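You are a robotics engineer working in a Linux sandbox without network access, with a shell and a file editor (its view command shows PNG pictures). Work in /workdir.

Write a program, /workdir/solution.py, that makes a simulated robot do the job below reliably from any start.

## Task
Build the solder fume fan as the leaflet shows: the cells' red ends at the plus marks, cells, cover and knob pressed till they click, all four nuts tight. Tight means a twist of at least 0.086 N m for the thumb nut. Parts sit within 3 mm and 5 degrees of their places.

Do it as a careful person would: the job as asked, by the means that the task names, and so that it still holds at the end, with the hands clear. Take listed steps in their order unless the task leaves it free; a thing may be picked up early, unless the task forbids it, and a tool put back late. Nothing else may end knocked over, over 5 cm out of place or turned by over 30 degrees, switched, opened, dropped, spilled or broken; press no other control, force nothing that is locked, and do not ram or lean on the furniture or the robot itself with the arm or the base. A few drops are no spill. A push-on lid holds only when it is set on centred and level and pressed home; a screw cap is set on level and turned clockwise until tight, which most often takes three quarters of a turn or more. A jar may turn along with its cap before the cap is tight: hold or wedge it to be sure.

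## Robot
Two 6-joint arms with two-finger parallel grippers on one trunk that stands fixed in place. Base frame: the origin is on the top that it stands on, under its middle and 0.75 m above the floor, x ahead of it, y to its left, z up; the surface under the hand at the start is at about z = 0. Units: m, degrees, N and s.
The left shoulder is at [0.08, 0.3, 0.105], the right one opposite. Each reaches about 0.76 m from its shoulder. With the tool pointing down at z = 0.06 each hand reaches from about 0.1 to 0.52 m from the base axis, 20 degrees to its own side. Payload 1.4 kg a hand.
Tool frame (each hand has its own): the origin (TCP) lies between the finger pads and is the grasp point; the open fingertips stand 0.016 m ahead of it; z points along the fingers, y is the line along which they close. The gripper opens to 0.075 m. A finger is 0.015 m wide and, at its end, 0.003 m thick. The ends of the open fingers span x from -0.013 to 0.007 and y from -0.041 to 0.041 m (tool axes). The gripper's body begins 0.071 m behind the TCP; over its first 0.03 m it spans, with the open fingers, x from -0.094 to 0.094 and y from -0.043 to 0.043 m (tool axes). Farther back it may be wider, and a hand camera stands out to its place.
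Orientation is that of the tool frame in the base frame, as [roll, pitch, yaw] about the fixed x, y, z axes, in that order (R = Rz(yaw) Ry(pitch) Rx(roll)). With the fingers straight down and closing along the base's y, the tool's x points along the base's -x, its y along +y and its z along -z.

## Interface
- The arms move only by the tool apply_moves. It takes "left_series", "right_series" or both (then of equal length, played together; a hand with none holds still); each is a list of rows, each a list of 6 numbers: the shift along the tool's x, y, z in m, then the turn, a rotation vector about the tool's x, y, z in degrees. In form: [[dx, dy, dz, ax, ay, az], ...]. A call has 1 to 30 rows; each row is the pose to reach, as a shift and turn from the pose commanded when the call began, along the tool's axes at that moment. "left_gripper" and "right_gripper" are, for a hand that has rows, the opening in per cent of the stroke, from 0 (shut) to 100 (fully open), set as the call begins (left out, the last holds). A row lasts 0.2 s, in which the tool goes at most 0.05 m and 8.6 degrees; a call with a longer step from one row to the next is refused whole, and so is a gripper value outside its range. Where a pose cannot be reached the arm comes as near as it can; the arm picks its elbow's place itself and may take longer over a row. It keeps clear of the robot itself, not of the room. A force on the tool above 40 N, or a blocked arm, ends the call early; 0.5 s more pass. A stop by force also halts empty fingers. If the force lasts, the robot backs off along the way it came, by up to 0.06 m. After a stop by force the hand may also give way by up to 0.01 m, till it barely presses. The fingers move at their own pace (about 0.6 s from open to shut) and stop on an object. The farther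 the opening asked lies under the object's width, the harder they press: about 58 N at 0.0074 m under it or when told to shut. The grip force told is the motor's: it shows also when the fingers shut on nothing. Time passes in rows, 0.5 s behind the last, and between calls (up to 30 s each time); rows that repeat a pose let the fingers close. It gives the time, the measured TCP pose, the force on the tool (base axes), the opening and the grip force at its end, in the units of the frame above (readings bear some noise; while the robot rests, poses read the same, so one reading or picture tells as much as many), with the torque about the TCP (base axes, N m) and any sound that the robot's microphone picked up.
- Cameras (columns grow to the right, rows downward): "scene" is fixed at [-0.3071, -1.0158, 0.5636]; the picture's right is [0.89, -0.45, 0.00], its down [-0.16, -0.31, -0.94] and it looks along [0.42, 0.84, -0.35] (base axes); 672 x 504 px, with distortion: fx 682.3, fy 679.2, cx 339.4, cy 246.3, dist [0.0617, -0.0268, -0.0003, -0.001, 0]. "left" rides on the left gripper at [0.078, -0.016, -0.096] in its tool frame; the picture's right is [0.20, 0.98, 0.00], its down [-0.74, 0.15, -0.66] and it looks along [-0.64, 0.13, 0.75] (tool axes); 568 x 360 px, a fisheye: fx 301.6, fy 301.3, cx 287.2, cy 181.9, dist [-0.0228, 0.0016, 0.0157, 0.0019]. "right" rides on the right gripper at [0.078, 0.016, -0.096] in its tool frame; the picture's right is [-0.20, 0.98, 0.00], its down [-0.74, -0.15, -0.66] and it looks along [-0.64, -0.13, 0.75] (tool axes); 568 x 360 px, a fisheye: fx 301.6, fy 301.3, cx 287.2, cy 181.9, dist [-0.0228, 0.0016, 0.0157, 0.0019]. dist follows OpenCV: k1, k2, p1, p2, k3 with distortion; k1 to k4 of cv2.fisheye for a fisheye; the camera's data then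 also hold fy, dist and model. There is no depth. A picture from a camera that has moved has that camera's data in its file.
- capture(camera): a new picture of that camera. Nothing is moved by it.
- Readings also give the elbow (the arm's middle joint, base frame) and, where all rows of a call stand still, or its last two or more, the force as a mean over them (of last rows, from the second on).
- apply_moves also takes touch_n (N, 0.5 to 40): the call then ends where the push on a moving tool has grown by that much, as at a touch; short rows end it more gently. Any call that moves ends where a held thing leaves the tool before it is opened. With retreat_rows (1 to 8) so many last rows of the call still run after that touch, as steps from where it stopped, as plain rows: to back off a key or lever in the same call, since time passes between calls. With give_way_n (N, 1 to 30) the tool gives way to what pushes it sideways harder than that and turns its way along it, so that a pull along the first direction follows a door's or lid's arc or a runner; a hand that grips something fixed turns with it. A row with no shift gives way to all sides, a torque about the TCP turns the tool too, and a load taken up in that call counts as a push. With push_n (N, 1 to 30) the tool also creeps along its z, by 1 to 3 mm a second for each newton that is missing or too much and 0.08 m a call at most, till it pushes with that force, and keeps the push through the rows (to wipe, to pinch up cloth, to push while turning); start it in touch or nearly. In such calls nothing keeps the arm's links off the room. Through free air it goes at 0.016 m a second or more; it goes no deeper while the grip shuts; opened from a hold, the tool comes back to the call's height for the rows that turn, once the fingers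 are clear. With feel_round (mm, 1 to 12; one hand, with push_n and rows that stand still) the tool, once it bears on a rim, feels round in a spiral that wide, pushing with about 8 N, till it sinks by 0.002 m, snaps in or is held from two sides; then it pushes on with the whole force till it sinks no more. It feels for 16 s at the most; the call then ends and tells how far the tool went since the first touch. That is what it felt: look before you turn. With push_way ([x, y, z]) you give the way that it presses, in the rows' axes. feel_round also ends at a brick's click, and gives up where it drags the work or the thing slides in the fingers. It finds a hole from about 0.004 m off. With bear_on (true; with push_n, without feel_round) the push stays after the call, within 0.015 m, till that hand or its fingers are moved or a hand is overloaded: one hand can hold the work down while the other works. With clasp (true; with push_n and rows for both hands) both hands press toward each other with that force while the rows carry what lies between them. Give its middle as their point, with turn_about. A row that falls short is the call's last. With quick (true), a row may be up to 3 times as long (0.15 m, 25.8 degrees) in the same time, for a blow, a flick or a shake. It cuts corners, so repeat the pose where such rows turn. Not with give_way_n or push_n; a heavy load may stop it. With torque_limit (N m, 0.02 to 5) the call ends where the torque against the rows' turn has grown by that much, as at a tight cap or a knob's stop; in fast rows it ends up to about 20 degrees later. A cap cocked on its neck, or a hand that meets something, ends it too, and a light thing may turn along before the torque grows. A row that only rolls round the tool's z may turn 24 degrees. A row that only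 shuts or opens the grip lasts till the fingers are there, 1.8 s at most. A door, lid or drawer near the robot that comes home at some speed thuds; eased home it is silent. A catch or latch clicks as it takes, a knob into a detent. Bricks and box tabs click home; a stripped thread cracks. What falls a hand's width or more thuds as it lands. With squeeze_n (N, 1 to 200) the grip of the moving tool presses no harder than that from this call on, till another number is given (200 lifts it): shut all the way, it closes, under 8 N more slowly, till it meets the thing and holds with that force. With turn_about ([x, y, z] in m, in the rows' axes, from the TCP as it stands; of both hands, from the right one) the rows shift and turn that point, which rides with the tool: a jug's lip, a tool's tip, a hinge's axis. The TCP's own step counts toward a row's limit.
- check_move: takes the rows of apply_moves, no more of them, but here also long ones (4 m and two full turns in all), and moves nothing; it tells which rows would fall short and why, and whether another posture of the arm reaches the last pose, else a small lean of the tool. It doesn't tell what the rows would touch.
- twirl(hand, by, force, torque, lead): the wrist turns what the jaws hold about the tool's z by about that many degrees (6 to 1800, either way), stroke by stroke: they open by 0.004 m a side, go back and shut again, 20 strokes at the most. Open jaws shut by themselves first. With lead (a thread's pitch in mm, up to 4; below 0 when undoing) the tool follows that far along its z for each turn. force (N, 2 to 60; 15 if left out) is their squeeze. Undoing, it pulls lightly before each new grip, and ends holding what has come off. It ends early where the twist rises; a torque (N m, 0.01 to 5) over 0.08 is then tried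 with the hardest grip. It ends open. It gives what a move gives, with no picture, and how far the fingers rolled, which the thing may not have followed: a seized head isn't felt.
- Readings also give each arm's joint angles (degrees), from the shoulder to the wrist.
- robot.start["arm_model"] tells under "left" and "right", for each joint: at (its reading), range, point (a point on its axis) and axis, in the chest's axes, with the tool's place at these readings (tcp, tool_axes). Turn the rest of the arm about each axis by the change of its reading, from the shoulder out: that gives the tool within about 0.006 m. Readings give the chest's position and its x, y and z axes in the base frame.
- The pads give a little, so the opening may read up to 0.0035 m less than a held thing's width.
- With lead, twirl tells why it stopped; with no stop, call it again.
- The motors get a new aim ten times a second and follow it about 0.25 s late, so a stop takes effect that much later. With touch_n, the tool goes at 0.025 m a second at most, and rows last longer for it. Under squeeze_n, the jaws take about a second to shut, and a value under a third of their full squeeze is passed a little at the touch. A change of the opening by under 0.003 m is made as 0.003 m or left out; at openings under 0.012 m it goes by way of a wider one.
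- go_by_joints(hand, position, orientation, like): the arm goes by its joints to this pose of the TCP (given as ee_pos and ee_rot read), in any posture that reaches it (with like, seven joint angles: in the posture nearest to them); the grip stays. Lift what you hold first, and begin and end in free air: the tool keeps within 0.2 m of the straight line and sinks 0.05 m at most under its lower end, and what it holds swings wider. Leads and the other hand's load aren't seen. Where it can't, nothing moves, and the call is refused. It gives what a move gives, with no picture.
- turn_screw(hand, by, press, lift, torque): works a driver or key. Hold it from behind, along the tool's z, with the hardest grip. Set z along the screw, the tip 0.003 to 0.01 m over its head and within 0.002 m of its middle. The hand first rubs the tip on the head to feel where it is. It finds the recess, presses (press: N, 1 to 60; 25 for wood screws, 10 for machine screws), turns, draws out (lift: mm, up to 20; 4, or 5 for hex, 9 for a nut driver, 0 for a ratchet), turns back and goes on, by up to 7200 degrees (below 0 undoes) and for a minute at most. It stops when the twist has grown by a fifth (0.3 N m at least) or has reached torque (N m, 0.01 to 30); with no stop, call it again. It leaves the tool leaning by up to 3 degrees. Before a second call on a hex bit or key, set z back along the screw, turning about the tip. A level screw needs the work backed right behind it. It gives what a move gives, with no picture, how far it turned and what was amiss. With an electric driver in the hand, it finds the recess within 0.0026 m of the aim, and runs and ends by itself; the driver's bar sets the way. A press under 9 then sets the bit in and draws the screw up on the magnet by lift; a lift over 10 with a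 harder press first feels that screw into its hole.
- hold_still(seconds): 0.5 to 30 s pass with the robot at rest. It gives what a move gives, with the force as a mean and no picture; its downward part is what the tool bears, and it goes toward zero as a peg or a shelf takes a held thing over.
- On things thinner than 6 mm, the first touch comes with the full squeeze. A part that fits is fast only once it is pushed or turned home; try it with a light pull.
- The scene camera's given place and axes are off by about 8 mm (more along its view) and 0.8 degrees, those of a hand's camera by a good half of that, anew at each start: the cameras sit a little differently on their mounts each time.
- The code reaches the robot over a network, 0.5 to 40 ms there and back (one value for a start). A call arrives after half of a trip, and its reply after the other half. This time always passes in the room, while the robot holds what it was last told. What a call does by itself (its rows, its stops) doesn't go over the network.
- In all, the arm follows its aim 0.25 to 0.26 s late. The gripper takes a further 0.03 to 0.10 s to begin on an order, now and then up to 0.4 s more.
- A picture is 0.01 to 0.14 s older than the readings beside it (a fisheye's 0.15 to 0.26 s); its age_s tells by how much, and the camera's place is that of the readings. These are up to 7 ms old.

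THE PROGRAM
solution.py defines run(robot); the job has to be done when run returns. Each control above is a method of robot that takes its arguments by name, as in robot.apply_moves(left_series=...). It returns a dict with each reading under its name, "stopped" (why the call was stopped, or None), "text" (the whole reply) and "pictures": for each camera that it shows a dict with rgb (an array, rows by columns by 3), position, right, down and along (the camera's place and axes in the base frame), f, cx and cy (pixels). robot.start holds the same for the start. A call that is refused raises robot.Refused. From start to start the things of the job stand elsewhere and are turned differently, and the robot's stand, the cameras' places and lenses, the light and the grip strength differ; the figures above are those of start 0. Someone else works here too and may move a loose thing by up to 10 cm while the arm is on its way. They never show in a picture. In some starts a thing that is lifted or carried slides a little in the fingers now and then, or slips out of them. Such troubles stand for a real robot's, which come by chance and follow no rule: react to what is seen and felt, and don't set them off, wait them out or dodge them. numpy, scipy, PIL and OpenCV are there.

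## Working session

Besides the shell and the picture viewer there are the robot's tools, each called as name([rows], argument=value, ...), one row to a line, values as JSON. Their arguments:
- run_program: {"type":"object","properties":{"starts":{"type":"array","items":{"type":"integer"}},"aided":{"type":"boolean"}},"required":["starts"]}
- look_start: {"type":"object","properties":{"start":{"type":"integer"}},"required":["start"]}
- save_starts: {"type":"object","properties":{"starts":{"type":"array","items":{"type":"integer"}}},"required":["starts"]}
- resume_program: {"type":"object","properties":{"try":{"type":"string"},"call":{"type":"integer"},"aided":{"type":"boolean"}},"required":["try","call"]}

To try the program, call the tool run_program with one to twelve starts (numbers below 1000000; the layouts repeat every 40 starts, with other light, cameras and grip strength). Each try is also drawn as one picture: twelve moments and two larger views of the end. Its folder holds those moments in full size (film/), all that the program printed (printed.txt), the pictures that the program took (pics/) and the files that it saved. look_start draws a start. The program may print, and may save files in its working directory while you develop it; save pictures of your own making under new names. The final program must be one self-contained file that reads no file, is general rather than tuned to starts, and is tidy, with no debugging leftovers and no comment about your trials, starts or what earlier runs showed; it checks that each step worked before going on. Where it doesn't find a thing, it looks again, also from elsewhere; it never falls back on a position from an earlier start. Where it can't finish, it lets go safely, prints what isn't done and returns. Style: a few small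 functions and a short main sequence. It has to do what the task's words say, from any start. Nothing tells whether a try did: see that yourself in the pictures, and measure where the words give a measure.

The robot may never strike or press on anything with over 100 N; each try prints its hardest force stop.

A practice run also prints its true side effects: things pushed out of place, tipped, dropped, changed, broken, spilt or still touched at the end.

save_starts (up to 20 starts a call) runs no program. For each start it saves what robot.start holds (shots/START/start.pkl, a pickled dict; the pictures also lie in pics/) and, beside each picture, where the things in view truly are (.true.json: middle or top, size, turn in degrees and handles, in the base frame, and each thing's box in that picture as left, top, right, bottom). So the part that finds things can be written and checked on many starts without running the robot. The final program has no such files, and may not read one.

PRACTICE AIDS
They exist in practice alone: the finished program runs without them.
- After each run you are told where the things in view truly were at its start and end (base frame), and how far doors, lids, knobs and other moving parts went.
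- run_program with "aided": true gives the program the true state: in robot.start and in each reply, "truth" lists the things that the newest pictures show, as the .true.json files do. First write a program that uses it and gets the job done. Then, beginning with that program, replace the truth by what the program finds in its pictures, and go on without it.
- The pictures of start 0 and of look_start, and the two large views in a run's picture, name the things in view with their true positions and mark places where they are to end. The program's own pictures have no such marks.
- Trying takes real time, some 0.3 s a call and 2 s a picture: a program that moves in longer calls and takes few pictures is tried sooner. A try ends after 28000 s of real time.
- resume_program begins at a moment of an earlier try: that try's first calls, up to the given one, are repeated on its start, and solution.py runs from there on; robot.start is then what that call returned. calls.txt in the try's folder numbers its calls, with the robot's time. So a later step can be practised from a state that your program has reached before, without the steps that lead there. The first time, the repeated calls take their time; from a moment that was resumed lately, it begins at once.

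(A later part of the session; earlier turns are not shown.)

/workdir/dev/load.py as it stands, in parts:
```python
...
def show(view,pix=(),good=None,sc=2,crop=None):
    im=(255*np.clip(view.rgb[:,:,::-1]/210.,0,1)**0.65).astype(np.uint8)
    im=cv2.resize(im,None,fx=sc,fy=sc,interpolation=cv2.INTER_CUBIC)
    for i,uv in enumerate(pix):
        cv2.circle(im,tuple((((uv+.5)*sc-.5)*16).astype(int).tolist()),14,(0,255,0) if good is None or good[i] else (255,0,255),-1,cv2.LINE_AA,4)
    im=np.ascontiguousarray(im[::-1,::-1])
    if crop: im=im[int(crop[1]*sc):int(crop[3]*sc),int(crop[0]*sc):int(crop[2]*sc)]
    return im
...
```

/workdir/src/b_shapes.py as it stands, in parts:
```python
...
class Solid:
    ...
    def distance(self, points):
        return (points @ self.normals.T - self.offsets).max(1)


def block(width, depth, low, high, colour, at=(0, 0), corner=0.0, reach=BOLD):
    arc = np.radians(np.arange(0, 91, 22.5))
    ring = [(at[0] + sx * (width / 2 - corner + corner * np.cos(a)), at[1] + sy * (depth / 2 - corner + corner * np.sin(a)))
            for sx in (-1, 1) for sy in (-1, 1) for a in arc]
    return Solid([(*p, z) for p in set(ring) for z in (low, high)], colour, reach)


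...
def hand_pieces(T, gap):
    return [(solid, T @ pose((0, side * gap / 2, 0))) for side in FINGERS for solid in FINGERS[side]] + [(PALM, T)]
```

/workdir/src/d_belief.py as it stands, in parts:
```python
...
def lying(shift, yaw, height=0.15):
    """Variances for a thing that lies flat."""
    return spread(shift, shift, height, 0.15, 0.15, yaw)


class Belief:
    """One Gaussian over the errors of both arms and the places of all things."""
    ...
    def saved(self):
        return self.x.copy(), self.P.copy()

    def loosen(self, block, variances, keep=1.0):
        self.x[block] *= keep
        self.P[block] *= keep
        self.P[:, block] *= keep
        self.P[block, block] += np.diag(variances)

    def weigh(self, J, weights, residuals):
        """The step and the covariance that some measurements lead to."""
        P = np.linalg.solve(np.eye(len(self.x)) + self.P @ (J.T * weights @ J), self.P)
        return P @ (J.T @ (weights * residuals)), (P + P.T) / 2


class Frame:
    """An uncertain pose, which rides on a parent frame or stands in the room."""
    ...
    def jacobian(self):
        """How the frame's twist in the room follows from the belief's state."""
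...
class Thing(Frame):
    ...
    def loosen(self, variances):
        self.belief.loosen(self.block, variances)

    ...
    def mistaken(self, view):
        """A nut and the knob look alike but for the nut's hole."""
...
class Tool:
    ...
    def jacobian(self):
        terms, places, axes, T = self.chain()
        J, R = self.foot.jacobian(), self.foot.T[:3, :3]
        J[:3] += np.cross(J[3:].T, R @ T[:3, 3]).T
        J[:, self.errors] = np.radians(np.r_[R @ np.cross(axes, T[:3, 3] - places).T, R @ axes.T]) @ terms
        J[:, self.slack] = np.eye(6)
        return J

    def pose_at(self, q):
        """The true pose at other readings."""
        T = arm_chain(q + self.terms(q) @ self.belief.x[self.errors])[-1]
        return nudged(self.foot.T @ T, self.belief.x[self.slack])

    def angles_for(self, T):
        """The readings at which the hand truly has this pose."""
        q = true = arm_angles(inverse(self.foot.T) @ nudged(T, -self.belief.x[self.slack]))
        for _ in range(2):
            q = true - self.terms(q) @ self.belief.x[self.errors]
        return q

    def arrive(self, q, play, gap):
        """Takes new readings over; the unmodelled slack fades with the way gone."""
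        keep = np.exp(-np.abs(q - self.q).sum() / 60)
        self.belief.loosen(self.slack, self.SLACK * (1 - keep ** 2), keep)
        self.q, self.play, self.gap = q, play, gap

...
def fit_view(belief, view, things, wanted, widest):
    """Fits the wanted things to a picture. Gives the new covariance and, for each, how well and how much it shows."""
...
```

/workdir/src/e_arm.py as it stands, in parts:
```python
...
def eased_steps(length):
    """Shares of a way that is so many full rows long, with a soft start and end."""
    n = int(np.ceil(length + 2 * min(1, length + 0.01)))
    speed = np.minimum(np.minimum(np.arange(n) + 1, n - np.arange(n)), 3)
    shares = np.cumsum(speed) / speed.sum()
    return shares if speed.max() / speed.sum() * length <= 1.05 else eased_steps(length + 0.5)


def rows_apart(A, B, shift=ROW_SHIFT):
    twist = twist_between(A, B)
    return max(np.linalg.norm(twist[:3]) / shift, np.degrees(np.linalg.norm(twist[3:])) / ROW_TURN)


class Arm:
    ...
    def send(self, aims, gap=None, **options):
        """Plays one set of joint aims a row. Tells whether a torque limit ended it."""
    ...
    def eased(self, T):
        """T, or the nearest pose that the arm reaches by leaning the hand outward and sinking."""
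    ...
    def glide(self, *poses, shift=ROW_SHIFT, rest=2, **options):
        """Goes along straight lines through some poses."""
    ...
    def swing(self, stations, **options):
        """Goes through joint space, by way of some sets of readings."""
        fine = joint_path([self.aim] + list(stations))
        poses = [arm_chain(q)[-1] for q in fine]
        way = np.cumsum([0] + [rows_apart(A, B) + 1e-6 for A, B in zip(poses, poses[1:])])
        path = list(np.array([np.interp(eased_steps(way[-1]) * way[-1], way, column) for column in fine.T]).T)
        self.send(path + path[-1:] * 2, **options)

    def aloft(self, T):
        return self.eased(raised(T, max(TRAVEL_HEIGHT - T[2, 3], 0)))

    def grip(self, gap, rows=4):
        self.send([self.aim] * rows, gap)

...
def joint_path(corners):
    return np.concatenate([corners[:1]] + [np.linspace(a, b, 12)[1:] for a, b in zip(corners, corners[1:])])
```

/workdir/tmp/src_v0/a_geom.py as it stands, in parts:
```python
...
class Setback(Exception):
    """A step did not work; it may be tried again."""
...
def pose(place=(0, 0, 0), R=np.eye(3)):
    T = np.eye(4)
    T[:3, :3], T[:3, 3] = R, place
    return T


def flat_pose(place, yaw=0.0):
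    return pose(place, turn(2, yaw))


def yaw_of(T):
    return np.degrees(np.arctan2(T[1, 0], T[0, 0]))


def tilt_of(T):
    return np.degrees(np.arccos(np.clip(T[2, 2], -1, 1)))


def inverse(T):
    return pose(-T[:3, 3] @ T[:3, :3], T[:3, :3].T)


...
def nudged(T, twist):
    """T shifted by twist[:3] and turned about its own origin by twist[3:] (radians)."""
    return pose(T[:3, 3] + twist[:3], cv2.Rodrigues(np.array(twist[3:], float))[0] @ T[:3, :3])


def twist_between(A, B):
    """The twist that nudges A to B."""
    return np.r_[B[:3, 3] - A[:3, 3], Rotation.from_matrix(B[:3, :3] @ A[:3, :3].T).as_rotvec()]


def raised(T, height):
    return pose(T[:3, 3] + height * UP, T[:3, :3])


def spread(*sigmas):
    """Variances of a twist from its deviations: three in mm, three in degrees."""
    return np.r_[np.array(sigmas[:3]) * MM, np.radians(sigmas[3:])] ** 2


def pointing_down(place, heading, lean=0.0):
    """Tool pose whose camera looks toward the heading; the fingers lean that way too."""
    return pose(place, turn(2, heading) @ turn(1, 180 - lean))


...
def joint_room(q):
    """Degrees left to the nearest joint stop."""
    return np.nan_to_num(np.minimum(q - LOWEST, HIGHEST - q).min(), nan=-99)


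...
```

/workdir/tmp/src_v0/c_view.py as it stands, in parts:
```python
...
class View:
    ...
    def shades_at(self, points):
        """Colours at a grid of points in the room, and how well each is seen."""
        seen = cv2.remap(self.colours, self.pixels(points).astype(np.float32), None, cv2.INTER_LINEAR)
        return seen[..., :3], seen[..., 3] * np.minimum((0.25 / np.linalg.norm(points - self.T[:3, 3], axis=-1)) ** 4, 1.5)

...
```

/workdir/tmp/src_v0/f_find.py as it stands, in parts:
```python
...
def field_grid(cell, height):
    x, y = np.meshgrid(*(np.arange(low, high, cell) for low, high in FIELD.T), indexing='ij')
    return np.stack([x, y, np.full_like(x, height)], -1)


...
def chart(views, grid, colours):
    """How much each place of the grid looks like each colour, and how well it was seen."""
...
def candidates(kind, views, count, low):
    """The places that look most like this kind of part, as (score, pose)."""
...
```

```bash
cd /workdir && cat > src/g_bench.py <<'EOF'
# ---------------------------------------------------------------- the bench

KIT = {'cover': 1, 'fan': 1, 'frame': 1, 'guard': 1, 'cell': 2, 'filter': 1, 'nut': 4, 'knob': 1, 'spacer': 4}
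LEVELS = {'guard': (13, 0), 'cell': (14, 9)}  # heights of a part's origin on the tray and on the table
LOOKOUTS = [  # x, y toward the arm's side, z, heading toward the other side, lean
    (.30, .30, .14, 0, 0), (.34, .16, .14, 20, 5), (.28, .04, .135, 10, 10), (.17, .15, .15, -15, 0),
    (.18, .20, .16, 75, 0), (.14, .12, .14, 120, 0), (.30, .10, .135, 130, 0), (.29, .32, .15, 105, 0)]
FULLY_OPEN, FAINT = 0.075, 0.42
MAP_CELL = 3 * MM


def lookouts(arm, swivel=0.0):
    return [arm.eased(pointing_down((x, arm.sign * y, z), arm.sign * (swivel - heading), lean))
            for x, y, z, heading, lean in LOOKOUTS]


class Bench:
    """The arms, the parts and what is known of them."""

    def __init__(self, robot):
        self.belief = Belief()
        self.arms = [Arm(robot, side, self.belief) for side in ('left', 'right')]
        self.base, self.trunk, self.sighting = Thing(self.belief, 'base'), Thing(self.belief, 'trunk'), Frame(self.belief)
        self.things = [self.base, self.trunk] + [Thing(self.belief, kind) for kind, count in KIT.items() for _ in range(count)]
        self.first_doubts = np.diag(self.belief.P).copy()
        self.view, self.clutter, self.searches, self.blocked = None, None, 0, []

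    def known(self):
        return [thing for thing in self.things if thing.known and (not isinstance(thing.parent, Thing) or thing.parent.known)]

    def held(self, arm):
        return next((thing for thing in self.known() if thing.parent is arm.tool), None)

    def travel(self, arm, T, gap=None):
        """Rises, swings over, clear of the trunk, and comes down to T. The fingers move only once the hand is up."""
        up, over = arm.aloft(arm.tool.T), arm.aloft(T)
        if up[2, 3] > arm.tool.T[2, 3] + 5 * MM:
            arm.glide(up, rest=0)
        trunk, routes = Obstacles([self.trunk]), []
        for least_x in (-1, 0.14, 0.19):
            out = [pose(np.maximum(E[:3, 3], (least_x, -1, 0)), E[:3, :3]) for E in (up, over)]
            route = np.clip([arm.tool.angles_for(E) for E in (*out, over)], LOWEST + 1, HIGHEST - 1)
            if not np.isnan(route).any():
                room = min(trunk.clearances(arm.tool.pose_at(q), FULLY_OPEN).min() for q in joint_path([arm.aim, *route]))
                routes.append((min(room, 0.02) - least_x * 1e-3, route))
        arm.swing([*max(routes, key=lambda route: route[0])[1], arm.tool.angles_for(T)], gap=gap)

    def park(self, arm):
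        if not arm.parked:
            self.travel(arm, pointing_down((0.27, 0.37 * arm.sign, 0.16), 15 * arm.sign))
            arm.parked = True

    def bring(self, arm, T, gap=None):
        """Takes a hand to T, or as near as it gets, with the other arm out of the way."""
        self.park(self.arms[arm is self.arms[0]])
        self.travel(arm, arm.eased(T), gap)

    def observe(self, view, wanted, **options):
        return observe(self.belief, view, self.known(), wanted, **options)

    def look(self, arm):
        """Takes a picture. Gives the things that show where they should."""
        self.view = arm.view()
        return self.observe(self.view, self.known(), least=FAINT)

    def sight(self, arm, doubts):
        """Looks at things that may have strayed by the given variances, or by more. Gives those that don't show."""
        for thing, variances in doubts.items():
            thing.loosen(variances)
        self.look(arm)
        scores = {thing: self.view.scores[thing][0] for thing in doubts}
        for thing, widening in itertools.product(doubts, (10, 60)):
            if scores[thing] < 0.6:
                before = self.belief.saved()
                thing.loosen(doubts[thing] * widening)
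                self.observe(self.view, self.family(thing), least=FAINT)
                if self.view.scores[thing][0] > max(scores[thing] + 0.1, 0.5):
                    scores[thing] = self.view.scores[thing][0]
                else:
                    self.belief.x, self.belief.P = before
        return [thing for thing in doubts if scores[thing] <= FAINT]

    def family(self, thing):
        return [other for other in self.known() if thing in (other, other.parent)]

    def fit_mount(self, views):
        """Finds how the camera sits on the hand from the fingers, which stay sharp in the mean picture."""
        mean = copy.copy(views[0])
        mean.rgb = np.mean([view.rgb for view in views], axis=0)
        for widest in (40, 25, 12):
            fit_view(self.belief, mean, [], [], widest)
        for view in views:
            self.observe(view, [], widest=4)

    def fit_base(self, views):
        """Finds the base in the pictures of an arm whose errors are not yet known."""
        belief, base, was_known = self.belief, self.base, self.base.known
        sightings = sorted([(*candidates('base', [view], 1, 0)[0], view) for view in views], key=lambda s: -s[0])
        for _, T, view in sightings:
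            before = belief.saved()
            if not was_known:
                base.put(None, T, lying(50, 30))
            now = view.tool.q, view.tool.play, view.tool.gap
            view.tool.arrive(*view.readings)
            self.sighting.put(view.tool.camera, inverse(view.T) @ T, np.zeros(6))
            J, miss = base.jacobian() - self.sighting.jacobian(), twist_between(base.T, self.sighting.T)
            step, belief.P = belief.weigh(J, 1 / spread(5, 5, 1e3, 1e3, 1e3, 4), miss)
            belief.x += step
            found = self.observe(view, [base], least=0.7)
            view.tool.arrive(*now)
            if found and view.scores[base][1] > 100:
                return [self.observe(other, [base], least=0.65) for _, _, other in sightings]
            belief.x, belief.P, base.known = *before, was_known
        raise Setback('the base was not found')

    def adopt(self, thing, T, views, parent=None, shift=2.5, least=0.55):
        """Checks a place where a thing may lie against the pictures that show it best."""
        before = *self.belief.saved(), thing.parent, thing.anchor
        thing.put(parent, T, lying(shift, 5, 1.5 if thing.kind in LEVELS else 0.15))
        weights = np.array([view.shades_at(thing.T[None, None, :3, 3])[1].item() for view in views])
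        best = [views[k] for k in np.argsort(-weights)[:3] if weights[k] > max(0.25 * weights.max(), 0.05)]
        agreeing = [view for view in best if thing in self.observe(view, self.family(thing), least=least)]
        if 2 * len(agreeing) > len(best) and not thing.mistaken(agreeing[0]):
            return True
        self.belief.x, self.belief.P, thing.parent, thing.anchor, thing.known = *before, False
        return False

    def overlaps(self, T):
        return any(solid.distance(act(inverse(place), T[None, :3, 3] + 2 * MM * UP)).min() < 3 * MM
                   for thing in self.known() for solid, place in thing.pieces())

    def seek(self, thing, views):
        """Looks in these pictures for a thing whose place is not known."""
        if thing is self.trunk:
            guesses = sorted(itertools.product(np.arange(-2, 3) * 0.012, repeat=2), key=np.linalg.norm)
            return any(self.adopt(thing, pose((*guess, 0)), views, shift=6, least=0.7) for guess in guesses)
        found = [c for level in LEVELS.get(thing.kind, (0,)) for c in candidates(thing.kind, views, KIT.get(thing.kind, 1) + 3, level)]
        found.sort(key=lambda c: -c[0])
        if thing is self.base:
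            return any(self.adopt(thing, T @ flat_pose((0, 0, 0), yaw), views, shift=6) for _, T in found for yaw in (0, 180))
        return any(score > 0.25 and not self.overlaps(T) and self.adopt(thing, T, views) for score, T in found)

    def take_stock(self, views):
        """Calibrates both arms and finds the parts, from pictures of the whole table."""
        for arm in self.arms:
            own = [view for view in views if view.tool is arm.tool]
            self.fit_mount(own)
            self.fit_base(own)
        for _ in range(2):
            for thing in self.things:
                if not thing.known:
                    self.seek(thing, views)
            for view in views:
                self.observe(view, self.known())
            self.belief.P = np.diag(self.first_doubts)
            for thing in self.known():
                thing.put(None, flat_pose(thing.T[:3, 3] * (1, 1, thing.kind in LEVELS), yaw_of(thing.T)),
                          lying(10, 5 * (thing is not self.trunk), 1.5 if thing.kind in LEVELS else 0.15))
            for view in views:
                self.observe(view, self.known(), widest=4)
        if not self.trunk.known:
            self.trunk.put(None, pose(), np.zeros(6))
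        self.clutter = (chart(views, field_grid(MAP_CELL, 0), ['table'])[0]['table'] < 0.45) & ~self.footprints(self.known(), 8 * MM)

    def footprints(self, things, margin):
        """A map of where these things stand."""
        covered = np.zeros(field_grid(MAP_CELL, 0).shape[:2], np.uint8)
        for solid, T in [piece for thing in things for piece in thing.pieces()]:
            outline = cv2.convexHull(np.round((act(T, solid.points)[:, :2] - FIELD[0]) / MAP_CELL).astype(np.int32)[:, ::-1].copy())
            cv2.fillConvexPoly(covered, outline, 1)
        return cv2.distanceTransform(1 - covered, cv2.DIST_L2, 3) * MAP_CELL <= margin

    def survey(self):
        """Pictures of the whole table."""
        views = []
        for arm in self.arms:
            for T in lookouts(arm, 8 * self.searches):
                self.travel(arm, T)
                views.append(arm.view())
            self.park(arm)
        self.searches += 1
        return views

    def find(self, thing):
        """Looks for a thing where it was thought to be, then from ever farther around."""
        last, views = thing.T[:2, 3], []
        thing.known, self.searches = False, self.searches + 1
        stations = [(arm, T) for arm in self.arms for T in lookouts(arm, 12 * np.sin(self.searches))]
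        stations.sort(key=lambda s: np.linalg.norm(s[1][:2, 3] - 0.08 * s[1][:2, 0] - last) + 0.1 * s[0].parked)
        for arm, T in stations:
            self.bring(arm, T, None if self.held(arm) else FULLY_OPEN)
            self.look(arm)
            views.append(self.view)
            stays = thing.parent is self.base or thing is self.base
            if stays and self.adopt(thing, thing.local, views[-1:], thing.parent, 1.5, 0.5) or self.seek(thing, views):
                return
        raise Setback(f'the {thing.kind} was not found')


EOF
cat > src/h_plan.py <<'EOF'
# ---------------------------------------------------------------- choosing grips

GRIPS = {  # width, height of the fingertips over the part's origin, step between headings, opening to each side
    'cell': (18, -4, 180, 4), 'cover': (58, 11, 180, 7), 'knob': (16.5, 4, 15, 6), 'spacer': (12.8, 2, 15, 6),
    'fan': (60, 12, 90, 7), 'frame': (60, 3.5, 90, 7), 'filter': (39, 3.5, 90, 6), 'guard': (60, 0, 90, 7),
    'nut': (16.9, 3.5, 15, 6)}
BODY = [block(98, 88, -101, -62, 'finger', (-44, 0)), block(58, 58, -190, -101, 'finger', (-44, 0)),
        block(36, 70, -118, -74, 'finger', (78, 0)), block(80, 44, -124, -90, 'finger', (22, 0))]


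def open_gap(kind):
    return (GRIPS[kind][0] + 2 * GRIPS[kind][3]) * MM


def grip_pose(kind, heading, lean):
    """A tool pose in a part's frame."""
    return pointing_down((0, 0, (GRIPS[kind][1] + 0.08 * lean) * MM), heading, lean) @ pose(-FINGER_TIP * MM * UP)


def symmetric_turns(kind):
    return [flat_pose((0, 0, 0), yaw) for yaw in range(0, 360, SYMMETRY[kind] or GRIPS[kind][2])]


@functools.cache
def hand_points(gap):
    """Points on the edges of the hand, in the tool frame, and its pieces."""
    pieces = hand_pieces(np.eye(4), gap)[:-1] + [(solid, np.eye(4)) for solid in BODY]
    return np.concatenate([act(T, solid.points[::1 if solid.centre[2] > -0.01 else 4]) for solid, T in pieces]), pieces


class Obstacles:
    """Things that the hand has to keep clear of."""

    def __init__(self, things):
        self.pieces = [(solid, inverse(T), act(T, solid.points[::1 + len(solid.points) // 150]), act(T, solid.centre),
                        4 * MM * (thing.kind == 'trunk')) for thing in things for solid, T in thing.pieces() if not solid.painted]

    def clearances(self, T, gap):
        """The distances from the hand to the pieces near it."""
        points, own = hand_points(gap)
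        points, back = act(T, points), inverse(T)

        def from_hand(places):
            return np.min([solid.distance(act(back, places) - place[:3, 3]) for solid, place in own], 0)

        away = from_hand(np.array([piece[3] for piece in self.pieces]))
        return np.array([1.0] + [min(solid.distance(act(into, points)).min(), from_hand(theirs).min()) - margin
                                 for (solid, into, theirs, _, margin), far in zip(self.pieces, away) if far < solid.radius + 0.015])


class Planner:
    """Rates hand poses by the room that the joints and the things around leave them."""

    def __init__(self, bench, moved):
        self.bench, self.kind = bench, moved.kind
        self.obstacles = Obstacles([thing for thing in bench.known() if thing is not moved])

    def cost(self, arm, T, gap, rise):
        """What speaks against a hand pose that is reached from straight above."""
        angles = [arm.tool.angles_for(E) for E in (T, raised(T, rise))]
        room = min(map(joint_room, angles))
        if room < 1.5:
            return np.inf
        points = act(T, hand_points(gap)[0])
        cells = np.clip((points[:, :2] - FIELD[0]) / MAP_CELL, 0, np.subtract(self.bench.clutter.shape, 1)).astype(int)
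        lowness = np.exp(-points[:, 2] / 0.02)
        to_leaflet = (0.5 + 0.55 * points[:, 2] - points[:, 0]).min()
        return (4 / room + (angles[0][5] / 120) ** 2 + np.exp(-to_leaflet / 0.02)
                + 6 * np.exp(-self.obstacles.clearances(T, gap) / (2.5 * MM)).sum()
                + 6 * lowness @ self.bench.clutter[tuple(cells.T)] / (lowness.sum() + 5)
                + sum(4 * np.exp(-rows_apart(T, B, 0.005) ** 2 / 8) for B in self.bench.blocked))

    def ratings(self, place, gap, rise):
        """For each arm and each kind of grip on a part at this place: the least cost, and that grip."""
        rated = {}
        for arm, lean, heading in itertools.product(self.bench.arms, (0, 10, 20, 30), range(0, 360, GRIPS[self.kind][2])):
            G, key = grip_pose(self.kind, heading, lean), (arm, lean, heading % (SYMMETRY[self.kind] or 1))
            cost = self.cost(arm, place @ G, gap, rise) + (lean / 21) ** 2
            if key not in rated or cost < rated[key][0]:
                rated[key] = cost, G
        return rated

    def spots(self, thing, count=3):
        """Places on the table with room for a part."""
        bench, grid = self.bench, field_grid(MAP_CELL, LEVELS.get(thing.kind, (0,))[-1] * MM)
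        taken = bench.clutter | bench.footprints([other for other in bench.known() if other is not thing], 0)
        room = cv2.distanceTransform(1 - taken.astype(np.uint8), cv2.DIST_L2, 3) * MAP_CELL
        score = np.minimum(room - max(solid.radius for solid in SOLIDS[thing.kind]), 0.025)
        score -= 0.12 * np.hypot(grid[..., 0] - 0.26, 0.6 * grid[..., 1])
        for _ in range(count):
            spot = grid[np.unravel_index(score.argmax(), score.shape)]
            score[np.linalg.norm(grid - spot, axis=-1) < 0.07] = -1
            yield spot


EOF
cat > src/i_job.py <<'EOF'
# ---------------------------------------------------------------- the job

class Step:
    """A part, its seat on the base, and how high over the seat it first touches."""

    def __init__(self, kind, at, height, entry):
        self.kind, self.seat, self.entry = kind, pose(np.r_[at, height] * MM), entry * MM
        self.part, self.done = None, False


def leaflet():
    return ([Step('cell', HOLDER + bay, 27, 12) for bay in BAYS] + [Step('cover', HOLDER, 16, 20), Step('knob', SHAFT, 18, 9.6)]
            + [Step('spacer', STACK + hole, 16, 57) for hole in HOLES]
            + [Step('fan', STACK, 25, 48), Step('frame', STACK, 50, 23), Step('filter', STACK, 52, 10), Step('guard', STACK, 62, 11)]
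            + [Step('nut', STACK + hole, 67.4, 5.6) for hole in HOLES])


CLICKING = ('cell', 'cover', 'knob')
SOFT_GRIPS = {'spacer': 0.0105, 'filter': 0.036}  # openings that hold these without squashing them
REGRIP_COST = 2.5
TIGHT = 0.13  # N m, with a margin over what is asked
IN_HAND = spread(0.7, 0.1, 0.7, 0.1, 1.5, 0.1)


def holds(arm, kind):
    return arm.squeeze > 2 and abs(arm.tool.gap - (GRIPS[kind][0] - 1.2) * MM) < 1.6 * MM


def head_room(kind):
    """How far a hand must rise from its grip till the fingertips are over the part."""
    return max(solid.points[:, 2].max() for solid in SOLIDS[kind]) - GRIPS[kind][1] * MM + 4 * MM


def snug_gap(kind):
    return (GRIPS[kind][0] + 4) * MM


def require(bench, arm, doubts):
    """Looks at things; one that doesn't show is searched for, and the step begins anew."""
    for thing in bench.sight(arm, doubts):
        raise Lost(thing)


class Lost(Setback):
    def __init__(self, thing):
        super().__init__(f'the {thing.kind} is not where it was')
        self.thing = thing


def seat_ratings(bench, thing, step):
    return Planner(bench, thing).ratings(bench.base.T @ step.seat, snug_gap(step.kind), step.entry + 8 * MM)


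def choose_grip(bench, parts, step):
    """The part, arm and grip that serve a step best, and the least cost that a grip can have at the seat."""
    seats = seat_ratings(bench, parts[0], step)
    ideal = min(cost for cost, _ in seats.values())
    options = [(cost + min(seats[key][0], ideal + REGRIP_COST + 0.5), thing, key[0], G) for thing in parts
               for key, (cost, G) in Planner(bench, thing).ratings(thing.T, open_gap(step.kind), head_room(step.kind)).items()]
    cost, thing, arm, G = min(options, key=lambda option: option[0])
    if cost == np.inf:
        raise Setback(f'the {step.kind} or its seat is out of reach')
    return thing, arm, G, ideal


def pick(bench, arm, thing, G):
    """Comes down round a part, looking on the way, and grips it."""
    kind, trim = thing.kind, np.zeros(6)
    bench.bring(arm, raised(thing.T @ G, head_room(kind) + 0.026), open_gap(kind))
    require(bench, arm, {thing: lying(1.5, 1)})
    arm.glide(raised(thing.T @ G, head_room(kind)))
    require(bench, arm, {thing: lying(0.7, 0.5)})
    for _ in range(4):
        arm.glide(nudged(thing.T @ G, trim), shift=0.01)
        require(bench, arm, {thing: lying(0.7, 0.5)})
        miss = twist_between(arm.tool.T, thing.T @ G) * (1, 1, 1, 0, 0, 1)
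        if np.linalg.norm(miss * (1, 1, 0.5, 0, 0, 0.02)) < 1.2 * MM:
            break
        trim = np.clip(trim + 0.7 * miss, -0.008, 0.008)
    else:
        bench.blocked.append(thing.T @ G)
        raise Setback(f'the fingers did not get down round the {kind}')
    arm.grip(SOFT_GRIPS.get(kind, 0), rows=5)
    if not holds(arm, kind):
        arm.grip(open_gap(kind))
        raise Lost(thing)
    H = inverse(arm.tool.T) @ thing.T
    if SYMMETRY[kind]:
        k = np.abs(H[1, :3]).argmax()
        H[:3, :3] = Rotation.align_vectors([(0, 1, 0)], [H[:3, k] * np.sign(H[1, k])])[0].as_matrix() @ H[:3, :3]
    H[1, 3] = 0
    thing.put(arm.tool, H, spread(0.7, 0.25, 0.6, 0.4, 1, 0.4))
    arm.glide(arm.eased(raised(arm.tool.T, 0.03)))
    require(bench, arm, {thing: IN_HAND})


def let_go(arm, thing, parent, place, variances):
    """Opens the fingers a little and draws them straight up, clear of the rods."""
    arm.grip(open_gap(thing.kind))
    thing.put(parent, place, variances)
    arm.glide(arm.eased(raised(arm.tool.T, max(0.095 - arm.tool.T[2, 3], 0.02))))


def put_aside(bench, arm, thing, step):
    """Sets a held part down on the bare table, turned so that a good grip for its seat can be had."""
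    kind, planner, options = thing.kind, Planner(bench, thing), []
    seats = seat_ratings(bench, thing, step)
    for spot, yaw in itertools.product(planner.spots(thing), range(0, SYMMETRY[kind] or 1, 30)):
        place = flat_pose(spot, yaw)
        onward = min(cost + seats[key][0] for key, (cost, _) in planner.ratings(place, open_gap(kind), head_room(kind)).items())
        options += [(min(onward, 50) + planner.cost(arm, place @ S @ inverse(thing.local), open_gap(kind), 0.02), place @ S)
                    for S in symmetric_turns(kind)]
    place = min(options, key=lambda option: option[0])[1]
    bench.bring(arm, raised(place @ inverse(thing.local), 0.03))
    bench.sight(arm, {thing: IN_HAND})
    arm.glide(arm.eased(raised(place @ inverse(thing.local), -3 * MM)), shift=0.008)
    let_go(arm, thing, None, flat_pose((*thing.T[:2, 3], place[2, 3]), yaw_of(thing.T)), lying(1.5, 3))


class Fitting:
    """Guides a held part onto its seat."""

    def __init__(self, bench, arm, thing, step, ideal):
        self.bench, self.arm, self.thing, self.step, self.trim = bench, arm, thing, step, np.zeros(6)
        planner, rated = Planner(bench, thing), []
        for seat in [step.seat @ S for S in symmetric_turns(step.kind)]:
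            rated.append((planner.cost(arm, bench.base.T @ seat @ inverse(thing.local), snug_gap(step.kind), step.entry + 8 * MM), seat))
        cost, self.seat = min(rated, key=lambda option: option[0])
        if cost > ideal + REGRIP_COST:
            raise Setback(f'the {step.kind} needs another grip')

    def goal(self, height):
        """The aim for the hand that puts the part so high over its seat."""
        return nudged(raised(self.bench.base.T @ self.seat @ inverse(self.thing.local), height), self.trim)

    def height(self):
        return self.thing.T[2, 3] - (self.bench.base.T @ self.seat)[2, 3]

    def move(self, *heights, shift=0.005):
        self.arm.glide(*map(self.goal, heights), shift=shift)
        if not holds(self.arm, self.step.kind):
            raise Lost(self.thing)

    def enter(self):
        """Hovers over the seat, lines the part up by sight and lowers it till it has gone in."""
        bench, arm, thing, entry = self.bench, self.arm, self.thing, self.step.entry
        bench.bring(arm, self.goal(entry + 0.02))
        require(bench, arm, {thing: IN_HAND, bench.base: lying(1, 0.5)})
        for attempt in range(10):
            self.move(entry + 8 * MM, entry + MM)
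            require(bench, arm, {thing: IN_HAND / 4, bench.base: lying(0.5, 0.3)})
            miss = twist_between(arm.tool.T, bench.base.T @ self.seat @ inverse(thing.local)) * (1, 1, 0, 0, 0, bool(SYMMETRY[thing.kind]))
            self.trim += 0.55 * miss
            if np.linalg.norm(miss * (1, 1, 1, 1, 1, 0.035)) < (1.5 if thing.kind in ('cell', 'cover') else 0.7 + 0.05 * attempt) * MM:
                self.move(entry - 7 * MM)
                if thing.kind in ('cell', 'cover') or self.height() < entry - (1.1 if thing.kind == 'nut' else 2.5) * MM:
                    return
        raise Setback(f'the {thing.kind} did not go in')

    def slide_home(self):
        """Lowers the part onto its seat, and presses one that clicks till it does."""
        arm, kind = self.arm, self.step.kind
        for height in np.linspace(self.step.entry - 7 * MM, 6 * MM if kind == 'filter' else -4 * MM, int(self.step.entry / 0.025) + 2)[1:]:
            self.move(height, shift=0.006)
        for depth in np.arange(10, 60, 6) * MM:
            if kind not in CLICKING or 'snap' in arm.sounds and self.height() < 1.5 * MM:
                break
            self.move(-depth)
        else:
            raise Setback(f'the {kind} did not click')
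        if kind != 'filter':
            self.move(self.height() - 2 * MM, shift=0.008)


def seated(bench, step):
    """Whether a step's part is thought to be on the base at its seat."""
    T = inverse(step.seat) @ step.part.local
    yaw, period = yaw_of(T), SYMMETRY[step.kind] or 1e-3
    tilt = np.degrees(np.arcsin(abs(T[2, 0]))) if step.kind == 'cell' else tilt_of(T)
    return (step.part.parent is bench.base and np.linalg.norm(T[:3, 3]) < 2.5 * MM
            and tilt < 4.5 and abs((yaw + period / 2) % period - period / 2) < 4.5)


def arc(bench, arm, nut, T, way):
    """How far a hand at T can turn round a nut, clockwise (-1) or back (1)."""
    obstacles, centre = Obstacles([bench.trunk]), pose(nut.T[:3, 3])
    for angle in range(5, 270, 5):
        E = centre @ flat_pose((0, 0, 0), way * angle) @ inverse(centre) @ T
        if joint_room(arm.tool.angles_for(E)) < 3 or obstacles.clearances(E, snug_gap('nut')).min() < 5 * MM:
            break
    return way * (angle - 5)


class Wrench:
    """Turns a nut on its rod, stroke by stroke, with the whole arm going round the rod."""

    def __init__(self, bench, arm, step, G):
        self.bench, self.arm, self.step, self.nut, self.G, self.angle = bench, arm, step, step.part, G, 0.0

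    def hand(self, angle, press=0.0):
        """The hand's pose at this angle round the rod."""
        rod = self.bench.base.T @ self.step.seat
        return flat_pose((*rod[:2, 3], self.nut.T[2, 3] - press), angle) @ self.G

    def height(self):
        return self.nut.T[2, 3] - (self.bench.base.T @ self.step.seat)[2, 3]

    def limit(self, way):
        """The angle at which a turn clockwise (-1) or back (1) runs out of room."""
        trunk, angle = Obstacles([self.bench.trunk]), self.angle
        while (joint_room(self.arm.tool.angles_for(T := self.hand(angle + 5 * way))) > 3 and abs(angle - self.angle) < 300
               and trunk.clearances(T, open_gap('nut')).min() > 5 * MM):
            angle += 5 * way
        return angle

    def sweep(self, way, pace, press=0.0, wait=0, **options):
        end = self.limit(way)
        angles = np.r_[[self.angle] * wait, self.angle + (end - self.angle) * eased_steps(abs(end - self.angle) / pace), end, end]
        stopped = self.arm.send([self.arm.tool.angles_for(self.hand(angle, press)) for angle in angles], quick=True, **options)
        self.angle = (yaw_of(self.arm.tool.T @ inverse(self.G)) - end + 30) % 360 + end - 30 if stopped else end
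        return stopped

    def stroke(self):
        """One turn clockwise. Tells whether the nut has come tight."""
        return self.sweep(-1, 15 if self.height() > 0.4 * MM else 7, 2.5 * MM, torque_limit=TIGHT) and self.height() < 1.2 * MM


def widest_wrench(bench, step):
    """The arm and the place round the nut that allow the longest strokes."""
    options = []
    for arm, heading in itertools.product(bench.arms, range(0, 360, 45)):
        wrench = Wrench(bench, arm, step, raised(grip_pose('nut', heading, 0), MM))
        wrench.angle = wrench.limit(1)
        options.append((wrench.angle - wrench.limit(-1) + 25 * (not arm.parked), wrench))
    return max(options, key=lambda option: option[0])[1]


def tighten(bench, step):
    """Screws a nut down till it sits on the guard and resists with enough twist."""
    wrench, nut = widest_wrench(bench, step), step.part
    arm, drift = wrench.arm, {nut: spread(0.3, 0.3, 0.7, 0.3, 0.3, 0), bench.base: lying(1, 1)}
    bench.bring(arm, raised(wrench.hand(wrench.angle), 0.03), open_gap('nut'))
    require(bench, arm, drift)
    arm.glide(wrench.hand(wrench.angle), shift=0.01)
    heights = []
    while len(heights) < 7 or heights[-7] - heights[-1] > 0.4 * MM:
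        require(bench, arm, drift)
        heights.append(wrench.height())
        arm.send([arm.tool.angles_for(wrench.hand(wrench.angle))] * 4, gap=0)
        if holds(arm, 'nut') and wrench.stroke():
            arm.grip(open_gap('nut'))
            return arm.glide(arm.eased(raised(arm.tool.T, 0.025)))
        wrench.sweep(1, 20, wait=3, gap=open_gap('nut'))
    raise Setback('a nut does not go down')


def on_rod(bench, step):
    miss = (inverse(step.seat) @ step.part.local)[:3, 3]
    return step.part.parent is bench.base and np.linalg.norm(miss[:2]) < 2 * MM and miss[2] < 4.8 * MM


def mount(bench, step, steps):
    """Fetches a step's part and puts it in its place."""
    parts = [thing for thing in bench.things if thing.kind == step.kind and not any(s.done and s.part is thing for s in steps)]
    if not any(thing.known for thing in parts):
        bench.find(parts[0])
    parts = [thing for thing in parts if thing.known]
    thing, arm, G, ideal = choose_grip(bench, [thing for thing in parts if thing.parent] or parts, step)
    step.part = thing
    pick(bench, arm, thing, G)
    fitting = Fitting(bench, arm, thing, step, ideal)
    arm.sounds = ''
    fitting.enter()
    if step.kind == 'nut':
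        T = thing.T
        wrench = Wrench(bench, arm, step, inverse(pose(T[:3, 3])) @ arm.tool.T)
        wrench.G = flat_pose((0, 0, 0), yaw_of(bench.base.T @ fitting.seat)) @ inverse(thing.local)
        wrench.stroke()
    else:
        fitting.slide_home()
    let_go(arm, thing, bench.base, raised(fitting.seat, 0 if step.kind == 'filter' else fitting.height()), spread(0.5, 0.5, 1, 1, 1, 1))
    require(bench, arm, {thing: spread(0.5, 0.5, 1, 1, 1, 1), bench.base: lying(1, 0.5)})


def recover(bench, step, trouble):
    """Empties the hands, and finds again what was lost."""
    lost = [trouble.thing] if isinstance(trouble, Lost) else []
    for arm in bench.arms:
        thing = bench.held(arm)
        if thing and not holds(arm, thing.kind):
            thing.put(None, flat_pose(thing.T[:3, 3] * (1, 1, 0)), np.zeros(6))
            lost = [thing]
        elif thing:
            put_aside(bench, arm, thing, step)
    for thing in lost:
        bench.find(thing)


def carry_out(bench, step, steps):
    """Does one step, trying again after setbacks."""
    trouble = None
    for _ in range(10):
        try:
            recover(bench, step, trouble)
            if not (step.part and (on_rod if step.kind == 'nut' else seated)(bench, step)):
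                mount(bench, step, steps)
            if step.kind == 'nut' and on_rod(bench, step):
                tighten(bench, step)
            step.done = seated(bench, step)
            if step.done:
                return
            raise Setback(f'the {step.kind} is not on its seat')
        except Setback as setback:
            print(f'Setback: {setback}.')
            trouble = setback
    raise Setback(f'the {step.kind} could not be fitted')


def clear_hands(bench):
    for arm in bench.arms:
        bench.park(arm)


def run(robot):
    bench, steps = Bench(robot), leaflet()
    bench.trunk.anchor = pose()
    try:
        bench.take_stock(bench.survey())
        for step in steps + steps[-4:]:
            step.done = False
            carry_out(bench, step, steps)
    except Setback as setback:
        print(f'Giving up: {setback}.')
    clear_hands(bench)
    undone = [step.kind for step in steps if not step.done]
    print('Not done: ' + ', '.join(undone) + '.' if undone else 'The fume fan is built.')
EOF
```

```text
(no output)
```

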